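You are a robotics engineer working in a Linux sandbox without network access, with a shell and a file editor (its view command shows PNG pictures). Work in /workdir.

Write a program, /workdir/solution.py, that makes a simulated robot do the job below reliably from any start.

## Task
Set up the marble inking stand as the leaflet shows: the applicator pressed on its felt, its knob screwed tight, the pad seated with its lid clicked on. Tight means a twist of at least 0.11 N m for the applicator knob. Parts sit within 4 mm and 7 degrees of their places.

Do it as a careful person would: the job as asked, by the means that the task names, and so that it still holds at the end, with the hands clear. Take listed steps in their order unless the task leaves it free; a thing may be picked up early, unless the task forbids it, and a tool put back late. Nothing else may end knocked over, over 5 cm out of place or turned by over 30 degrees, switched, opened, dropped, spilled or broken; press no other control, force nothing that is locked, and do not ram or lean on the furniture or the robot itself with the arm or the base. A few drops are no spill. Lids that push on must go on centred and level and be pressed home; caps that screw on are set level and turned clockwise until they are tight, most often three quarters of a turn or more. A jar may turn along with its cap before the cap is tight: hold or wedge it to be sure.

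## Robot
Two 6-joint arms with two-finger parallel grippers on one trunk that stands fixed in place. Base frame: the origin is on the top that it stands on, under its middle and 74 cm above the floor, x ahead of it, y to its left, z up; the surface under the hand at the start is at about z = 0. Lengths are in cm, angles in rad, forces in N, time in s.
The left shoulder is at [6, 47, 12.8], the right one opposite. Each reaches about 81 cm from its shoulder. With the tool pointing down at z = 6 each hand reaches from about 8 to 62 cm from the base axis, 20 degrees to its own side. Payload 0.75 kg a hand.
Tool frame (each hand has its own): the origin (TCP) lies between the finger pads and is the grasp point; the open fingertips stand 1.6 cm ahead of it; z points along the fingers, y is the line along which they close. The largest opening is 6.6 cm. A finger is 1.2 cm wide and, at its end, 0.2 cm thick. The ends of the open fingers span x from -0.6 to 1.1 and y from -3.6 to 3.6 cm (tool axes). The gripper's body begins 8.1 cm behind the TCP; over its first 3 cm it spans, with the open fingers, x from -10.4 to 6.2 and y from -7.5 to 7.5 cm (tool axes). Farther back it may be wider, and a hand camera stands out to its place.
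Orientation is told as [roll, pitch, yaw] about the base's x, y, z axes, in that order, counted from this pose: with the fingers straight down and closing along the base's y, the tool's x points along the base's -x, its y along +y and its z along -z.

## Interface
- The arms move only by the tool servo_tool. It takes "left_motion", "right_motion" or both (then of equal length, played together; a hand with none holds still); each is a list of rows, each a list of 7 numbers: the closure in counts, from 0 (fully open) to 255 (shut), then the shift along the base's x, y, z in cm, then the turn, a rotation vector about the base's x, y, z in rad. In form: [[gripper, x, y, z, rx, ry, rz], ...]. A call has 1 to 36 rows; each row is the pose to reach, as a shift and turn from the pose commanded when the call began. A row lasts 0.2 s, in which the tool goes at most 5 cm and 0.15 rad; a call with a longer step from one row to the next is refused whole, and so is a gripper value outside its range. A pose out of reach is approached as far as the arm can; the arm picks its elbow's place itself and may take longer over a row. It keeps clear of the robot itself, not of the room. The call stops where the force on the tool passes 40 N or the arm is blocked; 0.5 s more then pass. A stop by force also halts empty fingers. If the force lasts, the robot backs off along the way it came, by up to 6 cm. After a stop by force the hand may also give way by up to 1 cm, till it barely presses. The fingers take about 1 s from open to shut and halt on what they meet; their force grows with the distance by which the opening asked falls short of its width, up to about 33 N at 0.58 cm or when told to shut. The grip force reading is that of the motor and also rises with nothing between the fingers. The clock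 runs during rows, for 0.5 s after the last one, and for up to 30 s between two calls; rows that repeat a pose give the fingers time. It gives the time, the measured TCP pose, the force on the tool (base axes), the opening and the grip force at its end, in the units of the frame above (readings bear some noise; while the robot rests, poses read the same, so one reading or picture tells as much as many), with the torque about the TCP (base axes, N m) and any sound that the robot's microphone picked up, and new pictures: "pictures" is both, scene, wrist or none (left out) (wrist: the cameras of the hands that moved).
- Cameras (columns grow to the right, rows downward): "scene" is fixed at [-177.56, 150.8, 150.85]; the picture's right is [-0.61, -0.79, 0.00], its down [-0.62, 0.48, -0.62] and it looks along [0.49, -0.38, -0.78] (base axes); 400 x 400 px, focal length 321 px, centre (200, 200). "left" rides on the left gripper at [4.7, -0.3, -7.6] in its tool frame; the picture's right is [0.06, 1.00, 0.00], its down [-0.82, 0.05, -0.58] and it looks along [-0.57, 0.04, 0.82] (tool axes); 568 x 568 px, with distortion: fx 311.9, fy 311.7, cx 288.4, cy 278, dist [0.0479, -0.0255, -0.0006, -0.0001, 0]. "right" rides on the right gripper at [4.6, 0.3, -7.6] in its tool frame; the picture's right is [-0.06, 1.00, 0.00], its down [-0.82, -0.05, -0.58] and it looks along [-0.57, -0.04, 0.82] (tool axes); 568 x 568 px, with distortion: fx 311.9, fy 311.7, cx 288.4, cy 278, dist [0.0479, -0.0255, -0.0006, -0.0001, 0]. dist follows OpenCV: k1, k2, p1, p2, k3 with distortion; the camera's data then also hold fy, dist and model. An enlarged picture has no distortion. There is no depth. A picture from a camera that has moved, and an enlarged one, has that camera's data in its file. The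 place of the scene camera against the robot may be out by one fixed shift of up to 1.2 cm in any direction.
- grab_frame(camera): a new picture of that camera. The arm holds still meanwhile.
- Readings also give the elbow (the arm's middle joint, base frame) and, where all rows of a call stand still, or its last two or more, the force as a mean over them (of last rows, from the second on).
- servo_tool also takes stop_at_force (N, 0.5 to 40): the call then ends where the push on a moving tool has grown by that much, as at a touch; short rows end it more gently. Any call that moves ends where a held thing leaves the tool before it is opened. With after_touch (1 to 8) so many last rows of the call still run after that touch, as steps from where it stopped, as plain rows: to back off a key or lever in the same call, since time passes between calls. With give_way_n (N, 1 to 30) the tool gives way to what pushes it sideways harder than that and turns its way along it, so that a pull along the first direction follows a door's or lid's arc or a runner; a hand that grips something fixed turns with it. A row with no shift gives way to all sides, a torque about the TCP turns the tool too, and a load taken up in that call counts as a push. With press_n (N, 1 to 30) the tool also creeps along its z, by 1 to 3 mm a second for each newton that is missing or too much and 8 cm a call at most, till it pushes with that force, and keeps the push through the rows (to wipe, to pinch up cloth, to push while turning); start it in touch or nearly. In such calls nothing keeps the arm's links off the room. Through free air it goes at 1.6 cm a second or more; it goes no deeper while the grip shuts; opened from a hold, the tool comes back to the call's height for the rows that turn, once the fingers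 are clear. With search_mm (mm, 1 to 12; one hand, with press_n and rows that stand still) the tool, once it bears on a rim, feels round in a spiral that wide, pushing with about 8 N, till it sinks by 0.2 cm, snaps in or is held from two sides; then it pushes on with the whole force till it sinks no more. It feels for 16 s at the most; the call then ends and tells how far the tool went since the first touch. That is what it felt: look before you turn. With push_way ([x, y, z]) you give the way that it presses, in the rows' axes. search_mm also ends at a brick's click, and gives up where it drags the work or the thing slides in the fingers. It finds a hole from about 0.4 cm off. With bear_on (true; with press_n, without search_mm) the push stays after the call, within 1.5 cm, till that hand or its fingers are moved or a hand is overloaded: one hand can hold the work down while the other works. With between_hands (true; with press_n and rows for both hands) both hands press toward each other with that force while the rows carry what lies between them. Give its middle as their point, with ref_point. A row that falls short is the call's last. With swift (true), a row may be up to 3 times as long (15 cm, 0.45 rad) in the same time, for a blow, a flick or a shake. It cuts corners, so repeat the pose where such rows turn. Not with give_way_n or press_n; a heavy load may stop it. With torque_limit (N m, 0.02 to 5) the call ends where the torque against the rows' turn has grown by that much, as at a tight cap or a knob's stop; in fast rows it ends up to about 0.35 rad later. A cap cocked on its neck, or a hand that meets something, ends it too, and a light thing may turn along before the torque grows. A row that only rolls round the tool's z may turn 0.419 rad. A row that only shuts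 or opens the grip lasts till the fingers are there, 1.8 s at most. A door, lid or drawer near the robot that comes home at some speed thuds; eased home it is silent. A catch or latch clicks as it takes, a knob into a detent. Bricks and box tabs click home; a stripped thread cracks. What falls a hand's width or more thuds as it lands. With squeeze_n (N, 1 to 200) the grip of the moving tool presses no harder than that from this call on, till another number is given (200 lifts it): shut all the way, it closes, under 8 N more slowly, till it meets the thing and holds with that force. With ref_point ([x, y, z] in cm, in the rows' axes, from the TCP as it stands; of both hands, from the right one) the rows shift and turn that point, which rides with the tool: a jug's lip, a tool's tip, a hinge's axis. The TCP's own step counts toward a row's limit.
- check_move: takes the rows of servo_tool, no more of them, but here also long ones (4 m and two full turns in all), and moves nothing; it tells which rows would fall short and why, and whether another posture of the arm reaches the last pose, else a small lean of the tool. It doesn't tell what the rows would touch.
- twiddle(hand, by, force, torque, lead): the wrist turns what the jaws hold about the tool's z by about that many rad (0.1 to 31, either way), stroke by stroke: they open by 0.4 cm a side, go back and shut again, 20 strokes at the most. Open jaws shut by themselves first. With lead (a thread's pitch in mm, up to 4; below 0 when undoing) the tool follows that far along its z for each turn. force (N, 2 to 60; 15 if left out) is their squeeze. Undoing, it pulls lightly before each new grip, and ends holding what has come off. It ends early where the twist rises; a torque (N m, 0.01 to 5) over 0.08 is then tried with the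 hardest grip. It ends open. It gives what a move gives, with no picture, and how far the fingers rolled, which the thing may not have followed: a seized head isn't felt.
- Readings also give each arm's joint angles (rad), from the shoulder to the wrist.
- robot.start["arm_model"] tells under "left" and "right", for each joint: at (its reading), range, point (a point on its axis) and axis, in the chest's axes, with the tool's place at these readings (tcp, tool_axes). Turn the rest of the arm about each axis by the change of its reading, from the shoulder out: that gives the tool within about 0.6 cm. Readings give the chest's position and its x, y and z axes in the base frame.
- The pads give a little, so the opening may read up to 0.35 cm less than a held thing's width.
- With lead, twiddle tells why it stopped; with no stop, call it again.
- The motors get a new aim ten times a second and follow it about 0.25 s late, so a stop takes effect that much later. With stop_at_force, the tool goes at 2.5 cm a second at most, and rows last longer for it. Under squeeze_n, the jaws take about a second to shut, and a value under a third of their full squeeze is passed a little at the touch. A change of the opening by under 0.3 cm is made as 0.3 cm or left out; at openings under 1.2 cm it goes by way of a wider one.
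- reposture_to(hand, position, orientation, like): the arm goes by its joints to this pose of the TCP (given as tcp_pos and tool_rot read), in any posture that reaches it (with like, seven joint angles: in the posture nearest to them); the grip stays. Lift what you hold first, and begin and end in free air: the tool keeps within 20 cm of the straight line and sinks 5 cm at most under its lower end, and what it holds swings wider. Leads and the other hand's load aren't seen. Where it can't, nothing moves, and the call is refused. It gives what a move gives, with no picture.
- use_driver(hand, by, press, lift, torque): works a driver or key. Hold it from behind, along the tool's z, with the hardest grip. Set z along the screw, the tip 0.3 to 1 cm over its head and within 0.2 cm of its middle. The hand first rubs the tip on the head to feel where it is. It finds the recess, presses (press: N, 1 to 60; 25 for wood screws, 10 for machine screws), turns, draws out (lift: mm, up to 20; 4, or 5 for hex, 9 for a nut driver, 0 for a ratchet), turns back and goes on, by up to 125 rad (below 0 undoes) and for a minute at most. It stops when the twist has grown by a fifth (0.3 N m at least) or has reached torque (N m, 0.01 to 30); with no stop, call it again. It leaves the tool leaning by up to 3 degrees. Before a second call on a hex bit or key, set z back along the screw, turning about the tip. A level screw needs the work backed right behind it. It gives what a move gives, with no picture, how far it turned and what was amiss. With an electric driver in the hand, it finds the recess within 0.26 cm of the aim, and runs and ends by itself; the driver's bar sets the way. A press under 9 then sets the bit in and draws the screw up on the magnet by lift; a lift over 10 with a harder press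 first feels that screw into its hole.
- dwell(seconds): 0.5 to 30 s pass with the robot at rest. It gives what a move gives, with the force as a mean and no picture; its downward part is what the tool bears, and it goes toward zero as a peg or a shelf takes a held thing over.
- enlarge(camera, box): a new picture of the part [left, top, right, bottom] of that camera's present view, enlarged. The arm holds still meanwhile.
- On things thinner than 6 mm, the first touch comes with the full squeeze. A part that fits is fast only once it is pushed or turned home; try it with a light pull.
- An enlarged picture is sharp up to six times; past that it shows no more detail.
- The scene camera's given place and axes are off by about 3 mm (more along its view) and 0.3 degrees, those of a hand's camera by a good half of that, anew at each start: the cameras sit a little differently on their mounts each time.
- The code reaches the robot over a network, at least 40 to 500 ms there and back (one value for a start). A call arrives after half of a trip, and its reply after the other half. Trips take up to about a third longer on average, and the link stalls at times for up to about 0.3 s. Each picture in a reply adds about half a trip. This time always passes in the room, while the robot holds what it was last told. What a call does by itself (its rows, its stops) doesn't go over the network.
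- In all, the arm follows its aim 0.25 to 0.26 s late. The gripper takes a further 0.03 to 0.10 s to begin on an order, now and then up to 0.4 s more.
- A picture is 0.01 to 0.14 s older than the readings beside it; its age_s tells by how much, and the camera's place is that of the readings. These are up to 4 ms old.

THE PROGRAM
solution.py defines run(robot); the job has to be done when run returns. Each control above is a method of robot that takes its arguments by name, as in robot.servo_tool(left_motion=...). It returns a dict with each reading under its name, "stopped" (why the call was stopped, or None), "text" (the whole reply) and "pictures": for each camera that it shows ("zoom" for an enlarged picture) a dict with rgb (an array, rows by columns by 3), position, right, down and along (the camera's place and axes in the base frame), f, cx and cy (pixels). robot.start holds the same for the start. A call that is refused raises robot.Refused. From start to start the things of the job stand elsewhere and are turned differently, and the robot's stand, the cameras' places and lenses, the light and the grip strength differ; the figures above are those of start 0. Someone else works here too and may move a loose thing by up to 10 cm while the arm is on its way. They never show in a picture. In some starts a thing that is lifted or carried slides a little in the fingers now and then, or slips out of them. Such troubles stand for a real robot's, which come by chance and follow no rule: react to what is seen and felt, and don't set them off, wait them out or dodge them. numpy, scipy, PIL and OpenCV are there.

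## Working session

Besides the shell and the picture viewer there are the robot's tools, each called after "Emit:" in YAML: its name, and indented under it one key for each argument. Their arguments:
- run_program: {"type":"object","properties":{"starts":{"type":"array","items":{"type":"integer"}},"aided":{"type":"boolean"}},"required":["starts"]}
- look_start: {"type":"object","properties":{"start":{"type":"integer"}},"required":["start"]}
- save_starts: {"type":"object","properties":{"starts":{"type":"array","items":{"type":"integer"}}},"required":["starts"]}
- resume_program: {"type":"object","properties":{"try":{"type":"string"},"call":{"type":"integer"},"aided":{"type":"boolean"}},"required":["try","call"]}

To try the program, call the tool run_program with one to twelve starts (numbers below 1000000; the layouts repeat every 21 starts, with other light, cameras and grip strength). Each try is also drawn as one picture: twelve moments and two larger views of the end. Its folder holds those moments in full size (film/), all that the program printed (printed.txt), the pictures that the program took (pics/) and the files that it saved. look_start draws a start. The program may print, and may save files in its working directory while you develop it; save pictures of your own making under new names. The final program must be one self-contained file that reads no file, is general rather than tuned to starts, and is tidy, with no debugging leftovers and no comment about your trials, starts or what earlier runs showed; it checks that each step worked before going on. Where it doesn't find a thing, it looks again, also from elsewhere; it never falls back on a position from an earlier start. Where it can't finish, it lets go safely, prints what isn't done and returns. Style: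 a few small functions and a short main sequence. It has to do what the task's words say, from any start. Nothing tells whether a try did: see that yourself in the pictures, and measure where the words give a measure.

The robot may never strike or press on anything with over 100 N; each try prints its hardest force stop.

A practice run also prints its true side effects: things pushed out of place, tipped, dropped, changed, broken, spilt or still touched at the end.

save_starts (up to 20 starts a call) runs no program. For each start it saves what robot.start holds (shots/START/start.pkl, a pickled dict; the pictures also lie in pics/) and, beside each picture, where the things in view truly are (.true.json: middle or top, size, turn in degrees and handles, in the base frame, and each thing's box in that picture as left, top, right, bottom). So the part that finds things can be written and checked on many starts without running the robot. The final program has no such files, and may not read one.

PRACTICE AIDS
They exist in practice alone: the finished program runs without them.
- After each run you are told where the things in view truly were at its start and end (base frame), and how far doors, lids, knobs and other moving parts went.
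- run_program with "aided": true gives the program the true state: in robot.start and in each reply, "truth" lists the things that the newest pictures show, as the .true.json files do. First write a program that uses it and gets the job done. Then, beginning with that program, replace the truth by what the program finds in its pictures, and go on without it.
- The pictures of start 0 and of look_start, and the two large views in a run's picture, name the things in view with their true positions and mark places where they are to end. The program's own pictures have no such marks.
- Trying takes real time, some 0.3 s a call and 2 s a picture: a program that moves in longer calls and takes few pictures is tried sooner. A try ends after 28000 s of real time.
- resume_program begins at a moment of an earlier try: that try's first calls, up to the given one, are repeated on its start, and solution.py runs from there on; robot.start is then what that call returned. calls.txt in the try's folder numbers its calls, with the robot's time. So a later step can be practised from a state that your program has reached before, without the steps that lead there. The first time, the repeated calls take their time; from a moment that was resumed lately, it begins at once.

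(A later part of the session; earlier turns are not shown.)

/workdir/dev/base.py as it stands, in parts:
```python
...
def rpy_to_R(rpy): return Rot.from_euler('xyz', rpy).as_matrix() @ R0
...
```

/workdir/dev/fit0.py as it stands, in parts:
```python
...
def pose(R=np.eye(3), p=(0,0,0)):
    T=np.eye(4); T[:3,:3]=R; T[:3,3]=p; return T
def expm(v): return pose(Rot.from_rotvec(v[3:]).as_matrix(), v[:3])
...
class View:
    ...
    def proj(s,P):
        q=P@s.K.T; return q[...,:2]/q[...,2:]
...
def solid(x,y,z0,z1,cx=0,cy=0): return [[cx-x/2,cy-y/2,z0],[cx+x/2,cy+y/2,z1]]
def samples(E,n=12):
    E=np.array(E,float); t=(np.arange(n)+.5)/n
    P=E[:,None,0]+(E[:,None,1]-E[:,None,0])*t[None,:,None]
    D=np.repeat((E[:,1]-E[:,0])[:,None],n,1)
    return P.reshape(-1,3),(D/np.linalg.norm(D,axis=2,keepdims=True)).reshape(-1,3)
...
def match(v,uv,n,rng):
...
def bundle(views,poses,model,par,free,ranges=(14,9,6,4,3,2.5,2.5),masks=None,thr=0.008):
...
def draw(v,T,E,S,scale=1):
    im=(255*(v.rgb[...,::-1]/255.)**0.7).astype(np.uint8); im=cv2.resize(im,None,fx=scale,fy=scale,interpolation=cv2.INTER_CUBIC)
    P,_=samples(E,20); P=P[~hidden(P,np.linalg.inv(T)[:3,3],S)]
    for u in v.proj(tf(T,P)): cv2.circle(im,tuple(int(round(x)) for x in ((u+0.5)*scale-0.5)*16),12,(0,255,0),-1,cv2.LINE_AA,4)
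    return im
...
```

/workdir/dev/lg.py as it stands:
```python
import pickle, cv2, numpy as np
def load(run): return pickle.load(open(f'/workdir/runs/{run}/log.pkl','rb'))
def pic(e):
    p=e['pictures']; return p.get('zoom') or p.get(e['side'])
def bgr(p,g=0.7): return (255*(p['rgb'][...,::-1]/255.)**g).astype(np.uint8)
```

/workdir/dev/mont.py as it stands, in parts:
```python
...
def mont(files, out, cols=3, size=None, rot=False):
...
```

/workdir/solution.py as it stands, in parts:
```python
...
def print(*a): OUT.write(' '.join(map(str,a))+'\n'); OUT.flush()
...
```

View /tmp/m.png

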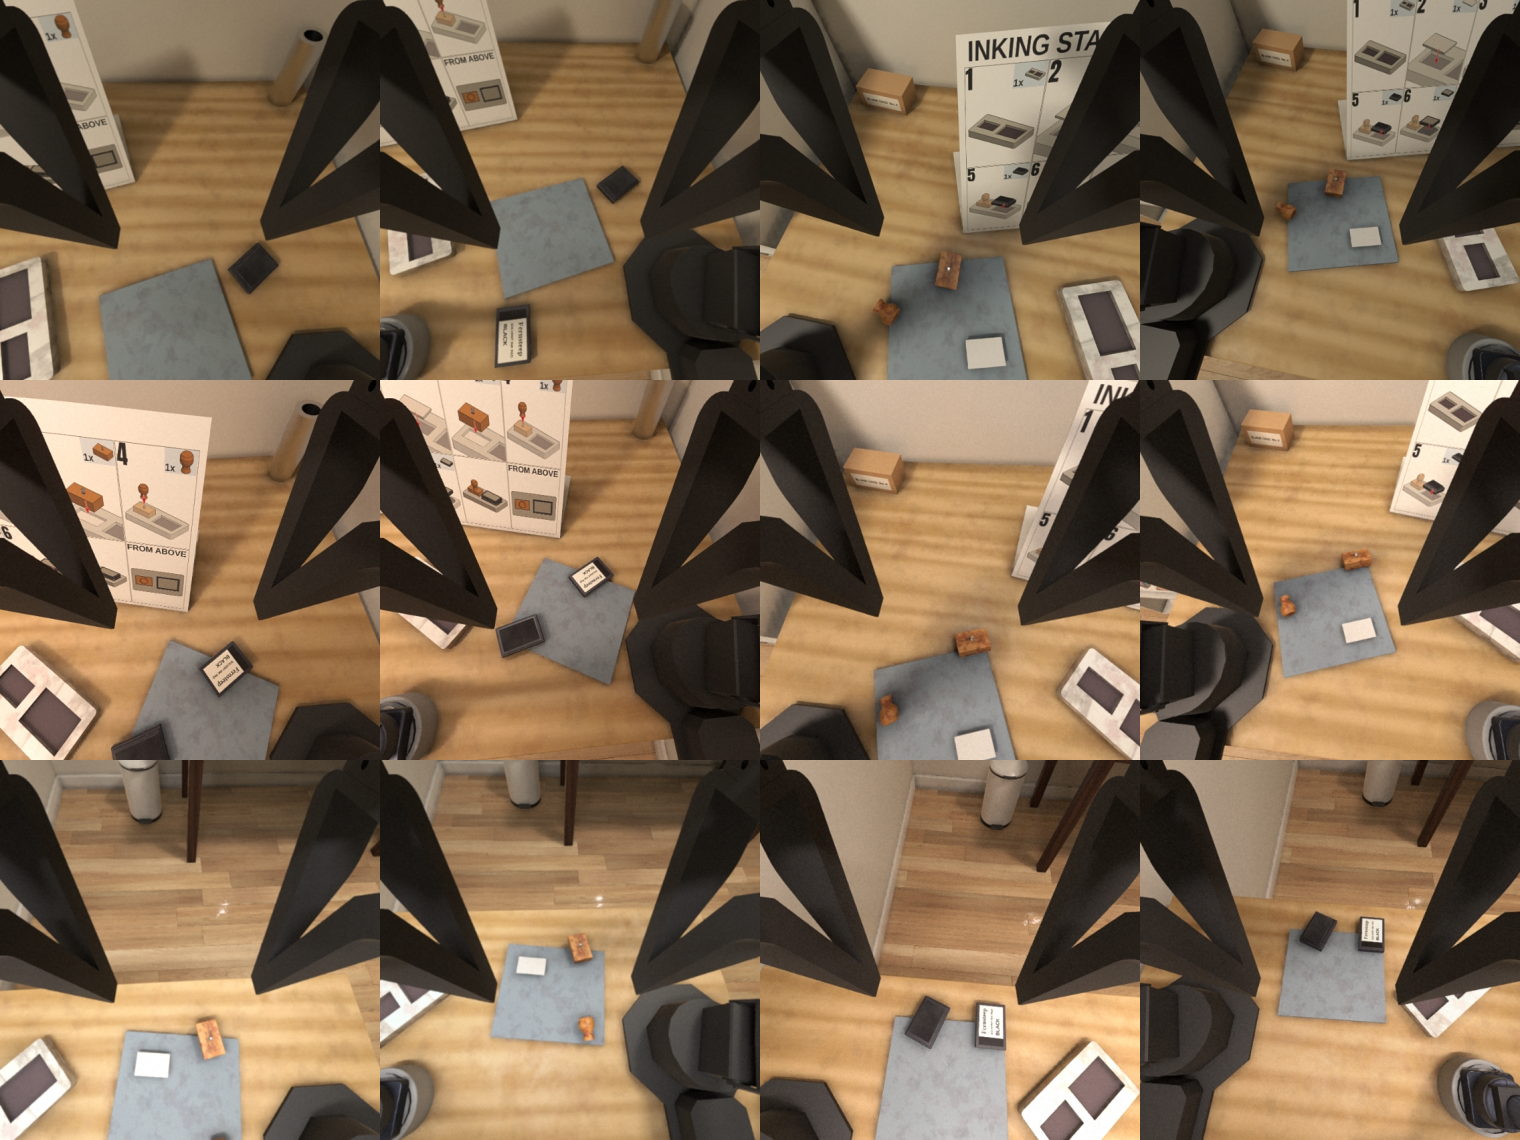

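Emit:
run_program:
  starts: [2,10,11,12,13,14,15,16,17,18,19]
  aided: true

```text
start 2: the program ran to its end; ended at 95 s after 52 calls; force stops 0; side effects: none; picture: runs/010_start2/film.png
truly, at the start (base frame, cm): marble inking stand middle [20.0, -4.1, 1.1], turned -148.0 degrees; applicator block middle [25.6, 15.3, 2.1], turned 161.0 degrees; small solvent pad middle [5.2, -27.0, 1.8], turned -19.0 degrees; solvent pad lid middle [19.3, -19.3, 1.5], turned -29.0 degrees; inking leaflet middle [48.9, -6.0, 13.3], turned -110.0 degrees; applicator parts board middle [15.9, 25.7, 0.8], turned -86.0 degrees; solvent pad board middle [15.6, -25.8, 0.4], turned -94.0 degrees; blank tag carton middle [67.0, 48.0, 3.0], turned -98.0 degrees
truly, at the end (base frame, cm): marble inking stand middle [20.0, -4.1, 1.1], turned -148.0 degrees; applicator block middle [25.6, 15.3, 2.1], turned 161.0 degrees; small solvent pad middle [5.2, -27.0, 1.8], turned -19.0 degrees; applicator knob middle [17.6, 32.5, 2.2], turned 8.0 degrees; solvent pad lid middle [19.3, -19.3, 1.5], turned -29.0 degrees; applicator parts board middle [15.9, 25.7, 0.8], turned -86.0 degrees; solvent pad board middle [15.6, -25.8, 0.4], turned -94.0 degrees; inking leaflet middle [48.9, -6.0, 13.3], turned -110.0 degrees

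start 10: the program ran to its end; ended at 121 s after 56 calls; force stops 0; side effects: none; picture: runs/010_start10/film.png
truly, at the start (base frame, cm): marble inking stand middle [19.9, 3.0, 1.1], turned -143.0 degrees; applicator block middle [6.6, 23.8, 1.9], turned 46.0 degrees; small solvent pad middle [4.5, -15.2, 1.6], turned -167.0 degrees; solvent pad lid middle [21.8, -21.7, 1.5], turned -145.0 degrees; craft foil roll middle [68.0, -53.0, 7.5], turned 90.0 degrees; applicator parts board middle [18.3, 25.1, 0.8], turned -89.0 degrees; solvent pad board middle [14.8, -27.1, 0.4], turned -104.0 degrees; inking leaflet middle [47.0, -8.8, 13.3], turned -106.0 degrees; blank tag carton middle [67.0, 48.0, 3.0], turned -98.0 degrees
truly, at the end (base frame, cm): marble inking stand middle [19.9, 3.0, 1.1], turned -143.0 degrees; white blending felt middle [14.2, 20.5, 1.8], turned -89.0 degrees; applicator block middle [2.2, 29.0, 1.5], turned 39.0 degrees; small solvent pad middle [4.5, -15.2, 1.6], turned -167.0 degrees; solvent pad lid middle [21.8, -21.7, 1.5], turned -145.0 degrees; solvent pad board middle [14.8, -27.1, 0.4], turned -104.0 degrees; applicator parts board middle [18.3, 25.1, 0.8], turned -89.0 degrees; inking leaflet middle [47.0, -8.8, 13.3], turned -106.0 degrees

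start 11: the program ran to its end; ended at 97 s after 51 calls; force stops 0; side effects: none; picture: runs/010_start11/film.png
truly, at the start (base frame, cm): marble inking stand middle [18.8, 0.4, 1.1], turned 41.0 degrees; applicator block middle [2.6, 22.4, 1.5], turned -76.0 degrees; small solvent pad middle [13.7, -24.1, 2.0], turned 113.0 degrees; solvent pad lid middle [27.7, -20.6, 0.7], turned -25.0 degrees; craft foil roll middle [68.0, -53.0, 7.5], turned 90.0 degrees; applicator parts board middle [16.6, 22.3, 0.8], turned -85.0 degrees; solvent pad board middle [10.4, -24.9, 0.4], turned -86.0 degrees; inking leaflet middle [45.2, -5.4, 13.3], turned -94.0 degrees
truly, at the end (base frame, cm): marble inking stand middle [18.8, 0.4, 1.1], turned 41.0 degrees; applicator block middle [2.6, 22.4, 1.5], turned -76.0 degrees; small solvent pad middle [13.7, -24.1, 2.0], turned 113.0 degrees; applicator knob middle [17.5, 29.6, 2.2], turned -109.0 degrees; solvent pad lid middle [27.7, -20.6, 0.7], turned -25.0 degrees; applicator parts board middle [16.6, 22.3, 0.8], turned -85.0 degrees; inking leaflet middle [45.2, -5.4, 13.3], turned -94.0 degrees; solvent pad board middle [10.4, -24.9, 0.4], turned -86.0 degrees

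start 12: the program ran to its end; ended at 101 s after 52 calls; force stops 0; side effects: none; picture: runs/010_start12/film.png
truly, at the start (base frame, cm): marble inking stand middle [16.8, -2.8, 1.1], turned -90.0 degrees; applicator block middle [22.9, 12.6, 1.5], turned -151.0 degrees; small solvent pad middle [21.9, -20.2, 1.2], turned 151.0 degrees; solvent pad lid middle [-3.3, -21.9, 1.5], turned -19.0 degrees; craft foil roll middle [63.0, -58.0, 7.5], turned 90.0 degrees; blank tag carton middle [62.0, 43.0, 3.0], turned -98.0 degrees; inking leaflet middle [43.5, -4.7, 13.3], turned -99.0 degrees
truly, at the end (base frame, cm): marble inking stand middle [16.8, -2.8, 1.1], turned -90.0 degrees; white blending felt middle [3.2, 15.8, 1.8], turned -95.0 degrees; applicator block middle [22.9, 12.6, 1.5], turned -151.0 degrees; small solvent pad middle [21.9, -20.2, 1.2], turned 151.0 degrees; applicator knob middle [3.7, 29.2, 2.2], turned 169.0 degrees; solvent pad lid middle [-3.3, -21.9, 1.5], turned -19.0 degrees; applicator parts board middle [7.8, 19.9, 0.8], turned -95.0 degrees; inking leaflet middle [43.5, -4.7, 13.3], turned -99.0 degrees; solvent pad board middle [4.3, -26.6, 0.4], turned -92.0 degrees

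start 13: the program ran to its end; ended at 98 s after 51 calls; force stops 0; side effects: none; picture: runs/010_start13/film.png
truly, at the start (base frame, cm): marble inking stand middle [20.8, 3.2, 1.1], turned -145.0 degrees; applicator block middle [27.8, 26.3, 2.3], turned -62.0 degrees; small solvent pad middle [2.0, -28.2, 2.0], turned -117.0 degrees; solvent pad lid middle [20.6, -15.8, 1.2], turned -178.0 degrees; craft foil roll middle [68.0, -53.0, 7.5], turned 90.0 degrees; applicator parts board middle [19.4, 24.7, 0.8], turned -87.0 degrees; solvent pad board middle [9.4, -23.7, 0.4], turned -112.0 degrees
truly, at the end (base frame, cm): marble inking stand middle [20.8, 3.2, 1.1], turned -145.0 degrees; white blending felt middle [15.5, 20.0, 1.8], turned -87.0 degrees; applicator block middle [27.8, 26.3, 2.3], turned -62.0 degrees; small solvent pad middle [2.0, -28.2, 2.0], turned -117.0 degrees; solvent pad lid middle [26.1, -7.4, 0.7], turned 173.0 degrees; applicator parts board middle [19.4, 24.7, 0.8], turned -87.0 degrees; inking leaflet middle [48.4, 5.7, 13.3], turned -108.0 degrees; solvent pad board middle [9.4, -23.7, 0.4], turned -112.0 degrees

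start 14: the program ran to its end; ended at 79 s after 50 calls; force stops 0; side effects: none; picture: runs/010_start14/film.png
truly, at the start (base frame, cm): marble inking stand middle [20.2, -1.1, 1.1], turned 3.0 degrees; applicator block middle [21.2, 17.3, 2.3], turned -122.0 degrees; solvent pad lid middle [2.1, -18.8, 1.1], turned 116.0 degrees; craft foil roll middle [68.0, -53.0, 7.5], turned 90.0 degrees; solvent pad board middle [13.6, -23.8, 0.4], turned -100.0 degrees; applicator parts board middle [14.8, 25.4, 0.8], turned -86.0 degrees; blank tag carton middle [67.0, 48.0, 3.0], turned -98.0 degrees
truly, at the end (base frame, cm): marble inking stand middle [20.2, -1.1, 1.1], turned 3.0 degrees; white blending felt middle [10.9, 20.6, 1.8], turned -86.0 degrees; applicator block middle [21.2, 17.3, 2.3], turned -122.0 degrees; applicator knob middle [20.6, 27.0, 2.2], turned -57.0 degrees; solvent pad lid middle [2.1, -18.8, 1.1], turned 116.0 degrees; applicator parts board middle [14.8, 25.4, 0.8], turned -86.0 degrees; solvent pad board middle [13.6, -23.8, 0.4], turned -100.0 degrees; inking leaflet middle [49.2, 11.6, 13.3], turned -93.0 degrees

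start 15: the program ran to its end; ended at 96 s after 52 calls; force stops 0; side effects: none; picture: runs/010_start15/film.png
truly, at the start (base frame, cm): marble inking stand middle [23.7, 0.4, 1.1], turned 84.0 degrees; applicator block middle [2.3, 22.2, 1.9], turned -17.0 degrees; small solvent pad middle [21.0, -26.0, 2.0], turned 179.0 degrees; applicator knob middle [18.3, 33.1, 2.2], turned 138.0 degrees; solvent pad lid middle [23.9, -17.4, 1.3], turned -176.0 degrees; craft foil roll middle [68.0, -53.0, 7.5], turned 90.0 degrees; applicator parts board middle [15.1, 24.2, 0.8], turned -111.0 degrees; inking leaflet middle [46.2, 7.5, 13.3], turned -87.0 degrees; solvent pad board middle [14.3, -24.7, 0.4], turned -112.0 degrees
truly, at the end (base frame, cm): marble inking stand middle [23.7, 0.4, 1.1], turned 84.0 degrees; white blending felt middle [9.6, 21.5, 1.8], turned -111.0 degrees; applicator block middle [2.3, 22.2, 1.9], turned -17.0 degrees; small solvent pad middle [21.0, -26.0, 2.0], turned 179.0 degrees; applicator knob middle [18.3, 33.1, 2.2], turned 138.0 degrees; solvent pad lid middle [23.9, -17.4, 1.3], turned -176.0 degrees; inking leaflet middle [46.2, 7.5, 13.3], turned -87.0 degrees; solvent pad board middle [14.3, -24.7, 0.4], turned -112.0 degrees; applicator parts board middle [15.1, 24.2, 0.8], turned -111.0 degrees

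start 16: the program ran to its end; ended at 98 s after 53 calls; force stops 0; side effects: none; picture: runs/010_start16/film.png
truly, at the start (base frame, cm): marble inking stand middle [22.3, -1.0, 1.1], turned 42.0 degrees; small solvent pad middle [2.4, -28.2, 1.2], turned -9.0 degrees; solvent pad lid middle [27.0, -19.0, 1.5], turned 28.0 degrees; inking leaflet middle [48.4, -4.6, 13.3], turned -79.0 degrees; solvent pad board middle [18.4, -23.9, 0.4], turned -96.0 degrees; applicator parts board middle [10.5, 25.9, 0.8], turned -96.0 degrees; blank tag carton middle [67.0, 48.0, 3.0], turned -98.0 degrees
truly, at the end (base frame, cm): marble inking stand middle [22.3, -1.0, 1.1], turned 42.0 degrees; applicator block middle [12.4, 13.9, 2.0], turned 121.0 degrees; small solvent pad middle [2.4, -28.2, 1.2], turned -9.0 degrees; applicator knob middle [15.0, 28.0, 2.2], turned 55.0 degrees; solvent pad lid middle [27.0, -19.0, 1.5], turned 28.0 degrees; inking leaflet middle [48.4, -4.6, 13.3], turned -79.0 degrees; solvent pad board middle [18.4, -23.9, 0.4], turned -96.0 degrees; applicator parts board middle [10.5, 25.9, 0.8], turned -96.0 degrees

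start 17: the program ran to its end; ended at 103 s after 52 calls; force stops 0; side effects: none; picture: runs/010_start17/film.png
truly, at the start (base frame, cm): marble inking stand middle [18.3, -0.7, 1.1], turned -120.0 degrees; small solvent pad middle [3.9, -19.1, 1.7], turned 17.0 degrees; applicator knob middle [19.4, 27.2, 2.2], turned 121.0 degrees; solvent pad lid middle [20.6, -24.3, 1.5], turned -103.0 degrees; craft foil roll middle [68.0, -53.0, 7.5], turned 90.0 degrees; applicator parts board middle [15.0, 26.5, 0.8], turned -90.0 degrees; solvent pad board middle [14.4, -23.6, 0.4], turned -97.0 degrees; blank tag carton middle [67.0, 48.0, 3.0], turned -98.0 degrees
truly, at the end (base frame, cm): marble inking stand middle [18.3, -0.7, 1.1], turned -120.0 degrees; white blending felt middle [10.8, 22.0, 1.8], turned -90.0 degrees; applicator block middle [4.2, 13.2, 1.5], turned -72.0 degrees; small solvent pad middle [3.9, -19.1, 1.7], turned 17.0 degrees; applicator knob middle [19.4, 27.2, 2.2], turned 121.0 degrees; solvent pad lid middle [20.6, -24.3, 1.5], turned -103.0 degrees; applicator parts board middle [15.0, 26.5, 0.8], turned -90.0 degrees; solvent pad board middle [14.4, -23.6, 0.4], turned -97.0 degrees; inking leaflet middle [47.2, -2.7, 13.3], turned -76.0 degrees

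start 18: the program ran to its end; ended at 98 s after 52 calls; force stops 0; side effects: none; picture: runs/010_start18/film.png
truly, at the start (base frame, cm): marble inking stand middle [18.8, 0.0, 1.1], turned 41.0 degrees; applicator block middle [1.5, 26.0, 1.5], turned 71.0 degrees; small solvent pad middle [10.6, -19.6, 2.0], turned 18.0 degrees; applicator parts board middle [18.7, 26.4, 0.8], turned -92.0 degrees; craft foil roll middle [68.0, -53.0, 7.5], turned 90.0 degrees; solvent pad board middle [17.8, -24.8, 0.4], turned -62.0 degrees; blank tag carton middle [67.0, 48.0, 3.0], turned -98.0 degrees
truly, at the end (base frame, cm): marble inking stand middle [18.8, 0.0, 1.1], turned 41.0 degrees; white blending felt middle [14.4, 22.1, 1.8], turned -92.0 degrees; applicator block middle [1.5, 26.0, 1.5], turned 71.0 degrees; small solvent pad middle [18.1, -23.4, 2.0], turned 23.0 degrees; applicator knob middle [15.5, 35.8, 2.2], turned 48.0 degrees; solvent pad lid middle [28.1, -15.6, 0.7], turned 131.0 degrees; applicator parts board middle [18.7, 26.4, 0.8], turned -92.0 degrees; inking leaflet middle [47.2, 2.2, 13.3], turned -92.0 degrees; solvent pad board middle [17.8, -24.8, 0.4], turned -62.0 degrees

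start 19: the program ran to its end; ended at 83 s after 51 calls; force stops 0; side effects: none; picture: runs/010_start19/film.png
truly, at the start (base frame, cm): marble inking stand middle [21.8, 2.6, 1.1], turned -115.0 degrees; applicator block middle [4.1, 13.4, 1.9], turned -58.0 degrees; small solvent pad middle [27.2, -13.6, 1.2], turned -119.0 degrees; applicator knob middle [15.9, 29.1, 2.2], turned -155.0 degrees; craft foil roll middle [68.0, -53.0, 7.5], turned 90.0 degrees; applicator parts board middle [13.5, 25.6, 0.8], turned -89.0 degrees; solvent pad board middle [15.2, -24.9, 0.4], turned -120.0 degrees; inking leaflet middle [47.0, 10.5, 13.3], turned -95.0 degrees
truly, at the end (base frame, cm): marble inking stand middle [21.8, 2.6, 1.1], turned -115.0 degrees; applicator block middle [4.1, 13.4, 1.9], turned -58.0 degrees; small solvent pad middle [27.2, -13.6, 1.2], turned -119.0 degrees; solvent pad lid middle [16.9, -21.3, 1.5], turned 159.0 degrees; inking leaflet middle [47.0, 10.5, 13.3], turned -95.0 degrees; solvent pad board middle [15.2, -24.9, 0.4], turned -120.0 degrees; applicator parts board middle [13.5, 25.6, 0.8], turned -89.0 degrees
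```

```bash
cd /workdir
cat > /tmp/a.py <<'EOF'
import sys,json,glob; sys.path.insert(0,'/workdir/dev')
from lg import *; from mont import mont; from fit0 import *
np.set_printoptions(precision=2,suppress=True,linewidth=200)
def rd(f):
    p=json.load(open(f.replace('.png','.json'))); p['rgb']=cv2.imread(f)[...,::-1].copy(); return p
fs=sorted(glob.glob('/workdir/runs/006_start11/pics/*zoom.png'))
V=[View(rd(f)) for f in fs]
def dark(v):
    im=cv2.GaussianBlur(v.rgb,(0,0),1.5)
    m=(im.max(2)<95).astype(np.uint8); m=cv2.morphologyEx(m,cv2.MORPH_OPEN,np.ones((5,5)))
    cs,_=cv2.findContours(m,cv2.RETR_EXTERNAL,cv2.CHAIN_APPROX_NONE)
    c=min([c for c in cs if cv2.contourArea(c)>8000],key=lambda c:np.linalg.norm(c.mean(0)-[284,260]))
    return cv2.convexHull(c)[:,0].astype(float)
def init(v,W,P):
    T=np.linalg.inv(v.T)@W; H=dark(v); a=np.linspace(0,2*np.pi,48,endpoint=False); D=np.stack([np.cos(a),np.sin(a)],1)
    f=lambda x: np.r_[(v.proj(tf(T@expm(x),P))@D.T).max(0)-(H@D.T).max(0),x[3:]*30]
    return T@expm(least_squares(f,np.zeros(6),loss='soft_l1').x)
def pad(p):
    E=box(7.6,5.2,0,p['h1'],trim=.25,which='tb')+box(p['x2'],p['y2'],p['h1'],p['h2'],trim=.25,which='tb')+box(p['x3'],p['y3'],p['h2'],p['h3'],trim=.25,which='tb')
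    return E,[solid(7.6,5.2,0,p['h1']),solid(p['x2'],p['y2'],0,p['h2']),solid(p['x3'],p['y3'],0,p['h3'])]
def lid(p):
    E=box(7.6,5.2,0,p['h'],trim=.15,which='tbv')+box(p['lx'],p['ly'],0,p['h'],p['lc'],trim=.15,which='t')
    return E,[solid(7.6,5.2,0,p['h'])]
out=[]
for vs,W,mod,par in ((V[:1]+V[2:4],pose(Rot.from_euler('z',113,degrees=True).as_matrix(),[13.7,-24.1,.8]),pad,dict(h1=1.35,h2=1.9,h3=2.3,x2=7.2,y2=4.8,x3=6.4,y3=4.0)),
   (V[4:],pose(Rot.from_euler('z',-25,degrees=True).as_matrix(),[27.7,-20.6,0]),lid,dict(h=1.3,lx=5.2,ly=4.3,lc=0.7))):
    P=np.array(mod(par)[0]).reshape(-1,3)
    par,poses,r=bundle(vs,[init(v,W,P) for v in vs],mod,par,list(par),ranges=(8,6,6,5,4,3,2.5,2.5))
    print({k:round(float(x),3) for k,x in par.items()},r)
    out+=[draw(v,T,*mod(par))[40:480,30:540] for v,T in zip(vs,poses)]
mont(out[:6],'/tmp/m.png',3,None,True)
EOF
python3 /tmp/a.py
```

```text
{'h1': 1.049, 'h2': 1.627, 'h3': 1.963, 'x2': 7.179, 'y2': 4.664, 'x3': 6.391, 'y3': 4.185} 0.3168672903751283
{'h': 1.283, 'lx': 5.342, 'ly': 4.261, 'lc': 0.672} 0.26334536424928723
```

View /tmp/m.png

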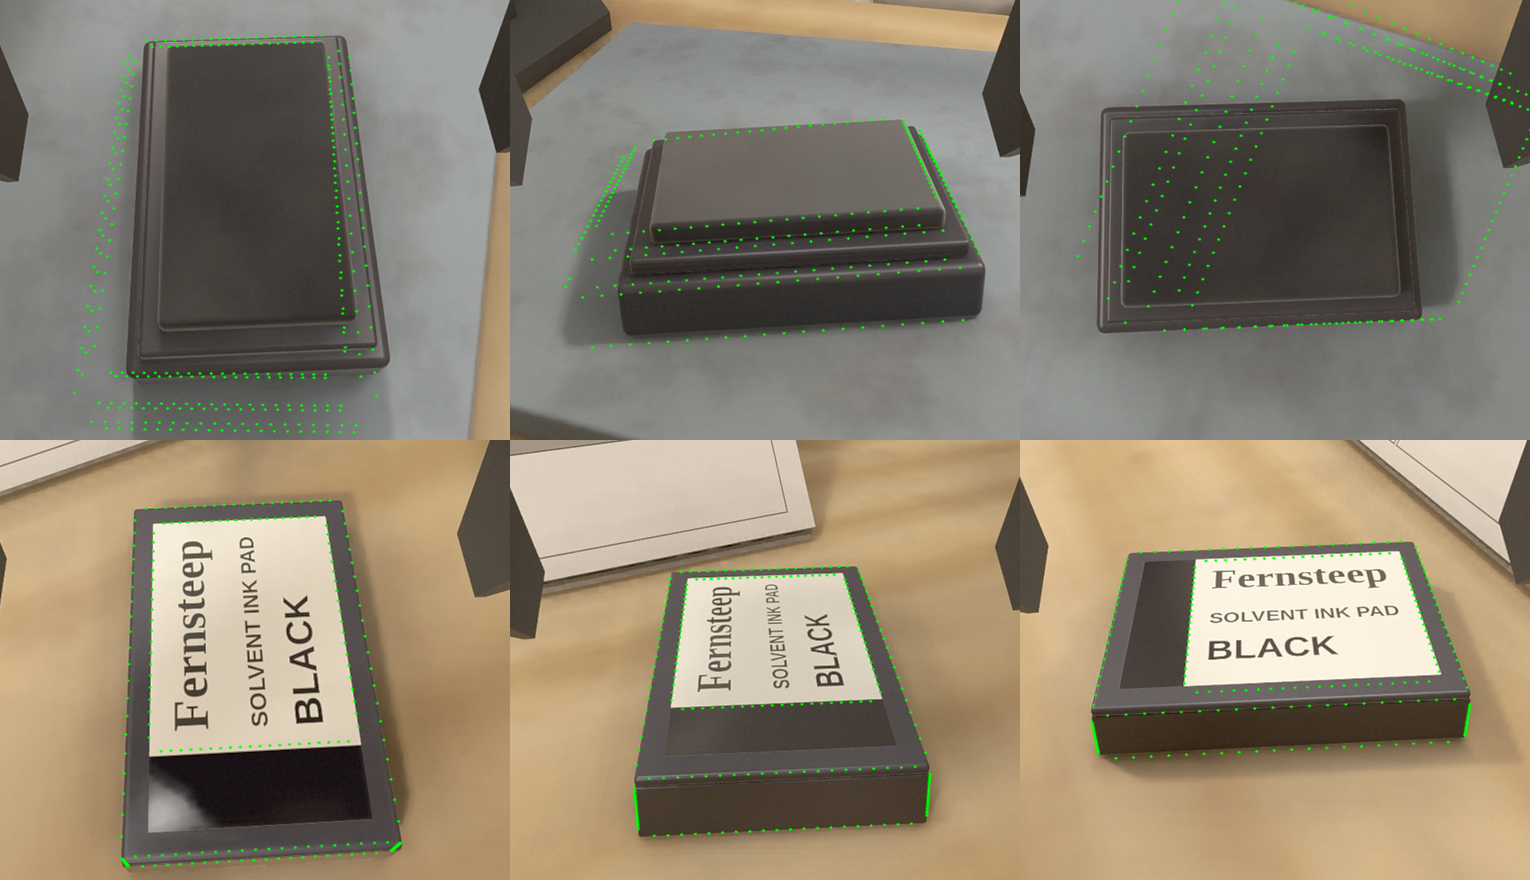

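```bash
cd /workdir; sed -i 's/im.max(2)<95/(im.max(2)<75)\&(im[...,0].astype(int)>=im[...,1])/; s/^mont(out.*/mont(out[:3],"\/tmp\/m1.png",3,None,True)/; s/V\[:1\]+V\[2:4\]/V[:1]+V[2:4]/' /tmp/a.py; python3 /tmp/a.py; python3 - <<'EOF'
import sys; sys.path.insert(0,'dev')
from lg import *; from mont import mont; from fit0 import *
L=load('007_start11')
g=[e for e in L if e['tag']=='grip']
ims=[]
v=View(pic(g[0])); im=(255*(v.rgb[...,::-1]/255.)**0.5).astype(np.uint8)
ims.append(cv2.resize(im[170:290,100:220],None,fx=3.2,fy=3.2,interpolation=cv2.INTER_CUBIC))
ims.append(cv2.resize(im[170:290,350:470],None,fx=3.2,fy=3.2,interpolation=cv2.INTER_CUBIC))
for r,t in (('009_start7','applicator knob'),('009_start5','applicator block')):
    e=[e for e in load(r) if e['tag']==t][1]; v=View(pic(e)); im=(255*(v.rgb[...,::-1]/255.)**0.7).astype(np.uint8)
    ims.append(cv2.resize(im[20:260,170:410],None,fx=1.6,fy=1.6,interpolation=cv2.INTER_CUBIC))
top=cv2.imread('/tmp/m1.png'); top=cv2.resize(top,(1536,top.shape[0]*1536//top.shape[1]))
cv2.imwrite('/tmp/m.png',np.vstack([top,np.hstack(ims)]))
EOF
```

```text
{'h1': 1.393, 'h2': 1.985, 'h3': 2.249, 'x2': 7.22, 'y2': 4.851, 'x3': 6.542, 'y3': 4.116} 0.4316132461895521
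{'h': 1.283, 'lx': 5.324, 'ly': 4.255, 'lc': 0.678} 0.22475960649520454
```

View /tmp/m.png

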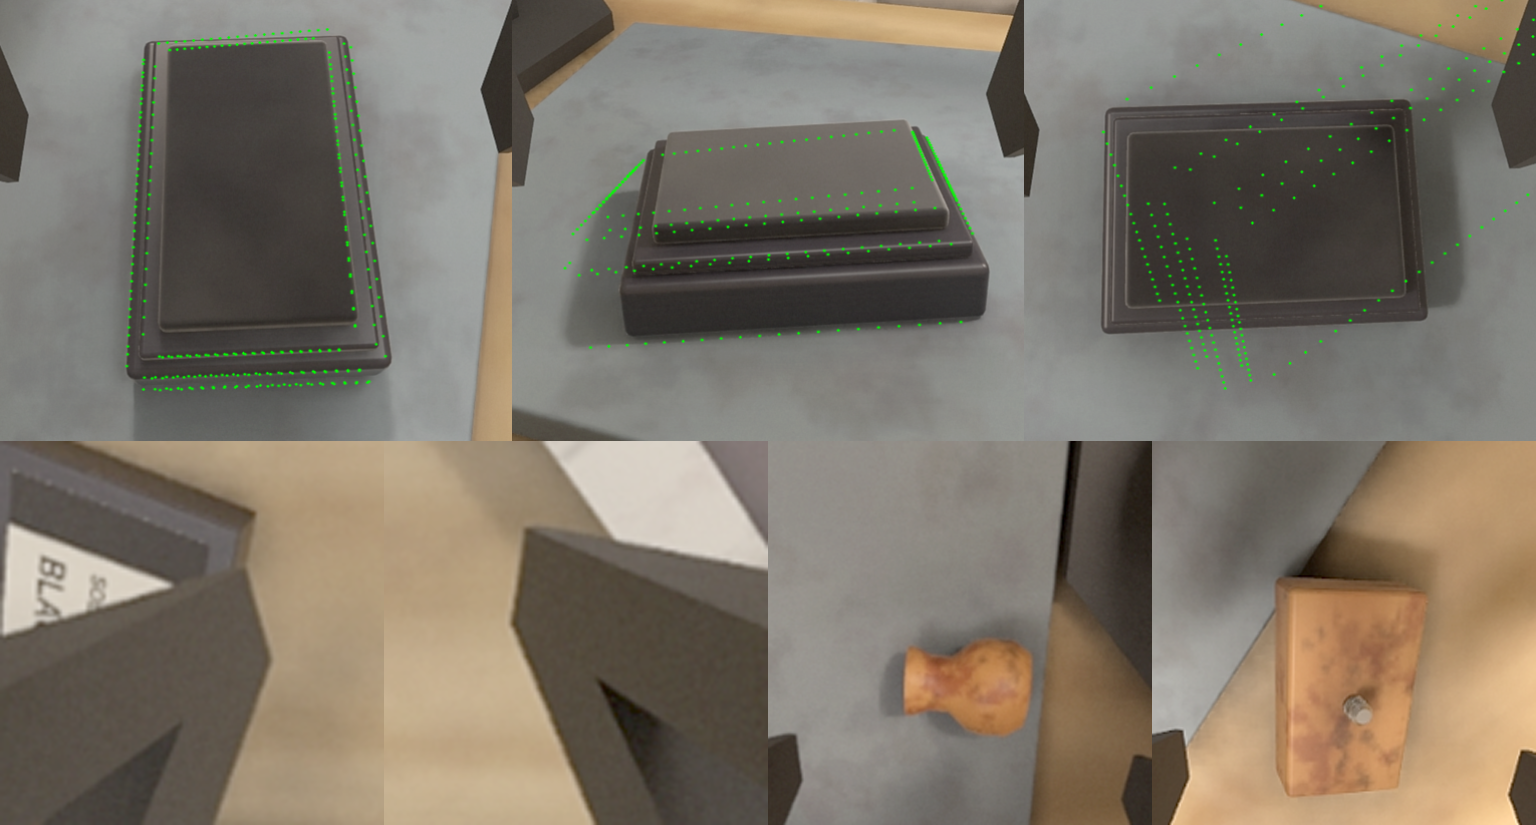

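```bash
cd /workdir; cat > /tmp/b.py <<'EOF'
exec(open('/tmp/a.py').read().split('out=[]')[0])
from base import rpy_to_R
def back(u,v,k): return (30+509-(u/1.004-510*k), 40+439-v/1.004)
def pnp(v,P,uv):
    T0=np.linalg.inv(v.T)@pose(Rot.from_euler('z',113,degrees=True).as_matrix(),[13.7,-24.1,.8])
    best=min((least_squares(lambda x:(v.proj(tf(T0@expm(x),np.array(P)))-uv).ravel(),[0,0,0,0,0,a]) for a in(0,3.14)),key=lambda r:r.cost)
    return T0@expm(best.x)
P2=[(-3.75,-2.55,0),(3.75,-2.55,0),(-3.75,-2.55,1.3),(3.75,-2.55,1.3),(-3.55,-2.35,1.9),(3.55,-2.35,1.9),(-3.2,-2,2.3),(3.2,-2,2.3),(-3.2,2,2.3),(3.2,2,2.3)]
u2=[back(*u,1) for u in [(628,335),(985,316),(621,285),(989,263),(634,263),(971,243),(653,226),(948,207),(668,133),(907,121)]]
P3=[(-3.77,2.57,1.3),(3.77,2.57,1.3),(3.77,-2.57,1.3),(-3.77,-2.57,1.3),(-3.2,2,2.3),(3.2,2,2.3),(3.2,-2,2.3),(-3.2,-2,2.3)]
u3=[back(*u,2) for u in [(1105,110),(1411,100),(1427,319),(1102,333),(1127,133),(1394,126),(1408,296),(1126,307)]]
P1=[(-3.77,2.57,1.3),(-3.77,-2.57,1.3),(-3.2,2,2.3),(-3.2,-2,2.3),(3.2,2,2.3),(3.2,-2,2.3),(3.77,2.57,1.3),(3.77,-2.57,1.3)]
u1=[back(*u,0) for u in [(127,376),(391,363),(160,328),(356,320),(169,46),(326,43),(146,42),(347,37)]]
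vs=[V[0],V[2],V[3]]; ps=[pnp(vs[0],P1,u1),pnp(vs[1],P2,u2),pnp(vs[2],P3,u3)]
par=dict(h1=1.3,h2=1.9,h3=2.3,x2=7.2,y2=4.8,x3=6.5,y3=4.1)
par,poses,r=bundle(vs,ps,pad,par,list(par),ranges=(4,4,3,3,2.5,2.5))
print({k:round(float(x),3) for k,x in par.items()},r)
out=[draw(v,T,*pad(par))[40:480,30:540] for v,T in zip(vs,poses)]
# fingers
L=[e for e in load('007_start11') if e['tag']=='grip']
FV=[View(pic(e)) for e in L]; FT=[np.linalg.inv(v.T)@pose(rpy_to_R(e['right_tool_rot']),e['right_tcp_pos']) for v,e in zip(FV,L)]
print([e['right_gripper_width'] for e in L]); print(np.linalg.inv(FT[0]).round(3))
def fing(x,w):
    A,B,C,D=x.reshape(4,3); E=[]
    for s in(-1,1):
        f=lambda p:np.array([p[0],s*(w/2+p[1]),p[2]])
        E+=[(f(A),f(B)),(f(A),f(C)),(f(B),f(D))]
    return E
T=FT[0]; Ti=np.linalg.inv(T)
def tri(a,b,w):
    ra,rb=Ti[:3,:3]@FV[0].ray(a),Ti[:3,:3]@FV[0].ray(b); s=w/(rb[1]/rb[2]-ra[1]/ra[2]); return Ti[:3,3]+s*ra/ra[2],Ti[:3,3]+s*rb/rb[2]
print(tri((176.9,209.7),(394.4,197.2),6.6),tri((185,238.4),(390,226.9),6.6))
x=np.array([.55,0,1.6,-.55,0,1.6,2.2,1.6,-3,-2,.3,-3.]);off=np.zeros(3)
for rng in (20,14,9,6,4,3,3):
    obs=[]
    for v,T,e in list(zip(FV,FT,L))[:4]:
        P,D=samples(fing(x,e['right_gripper_width']),14); P=P+off
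        uv=v.proj(tf(T,P)); t=v.proj(tf(T,P+0.01*D))-uv; t/=np.linalg.norm(t,axis=1,keepdims=True); n=np.stack([t[:,1],-t[:,0]],1)
        v.lg=np.clip(v.lg,0.5,1); o,st=match(v,uv,n,rng); obs.append((uv+o[:,None]*n,n,(st>0.02)&(uv>5).all(1)))
    x0=np.r_[x,off]
    def res(y): return np.concatenate([(((v.proj(tf(T,samples(fing(y[:12],e['right_gripper_width']),14)[0]+y[12:]))-m)*n).sum(1))[g] for v,T,e,(m,n,g) in zip(FV,FT,L,obs)]+[(y-x0)*np.array([1,1,1,1,1,1,1,1,99,1,1,99,99,1,99])])
    r=least_squares(res,x0,loss='cauchy',f_scale=rng/5); x,off=r.x[:12],r.x[12:]
print(x.reshape(4,3),off,np.median(abs(r.fun)))
fo=[cv2.resize(draw(v,T@pose(p=off),fing(x,e['right_gripper_width']),[solid(1,1,90,91)]),(382,382)) for v,T,e in zip(FV,FT,L)]
mont(out,'/tmp/m1.png',3,None,True); top=cv2.imread('/tmp/m1.png')[:,:1528]
cv2.imwrite('/tmp/m.png',np.vstack([top,np.hstack([fo[0],fo[1],fo[2],fo[3]])]))
EOF
python3 /tmp/b.py
```

```text
{'h1': 1.291, 'h2': 1.783, 'h3': 2.16, 'x2': 7.087, 'y2': 4.666, 'x3': 6.294, 'y3': 3.854} 0.18003003698486142
[6.6, 4.9, 3.3, 1.6, 0.0]
[[-0.06 -0.82 -0.57  4.63]
 [ 1.   -0.05 -0.03  0.28]
 [ 0.   -0.57  0.82 -7.55]
 [ 0.    0.    0.    1.  ]]
(array([ 1.06, -3.36,  1.47]), array([1.08, 3.24, 1.47])) (array([ 0.07, -3.36,  1.49]), array([0.1 , 3.24, 1.49]))
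[[ 1.13  0.    1.58]
 [ 0.08 -0.01  1.51]
 [ 1.85  2.63 -3.  ]
 [-1.62  0.47 -3.  ]] [ 0.   -0.09 -0.  ] 0.2391216796939452
```

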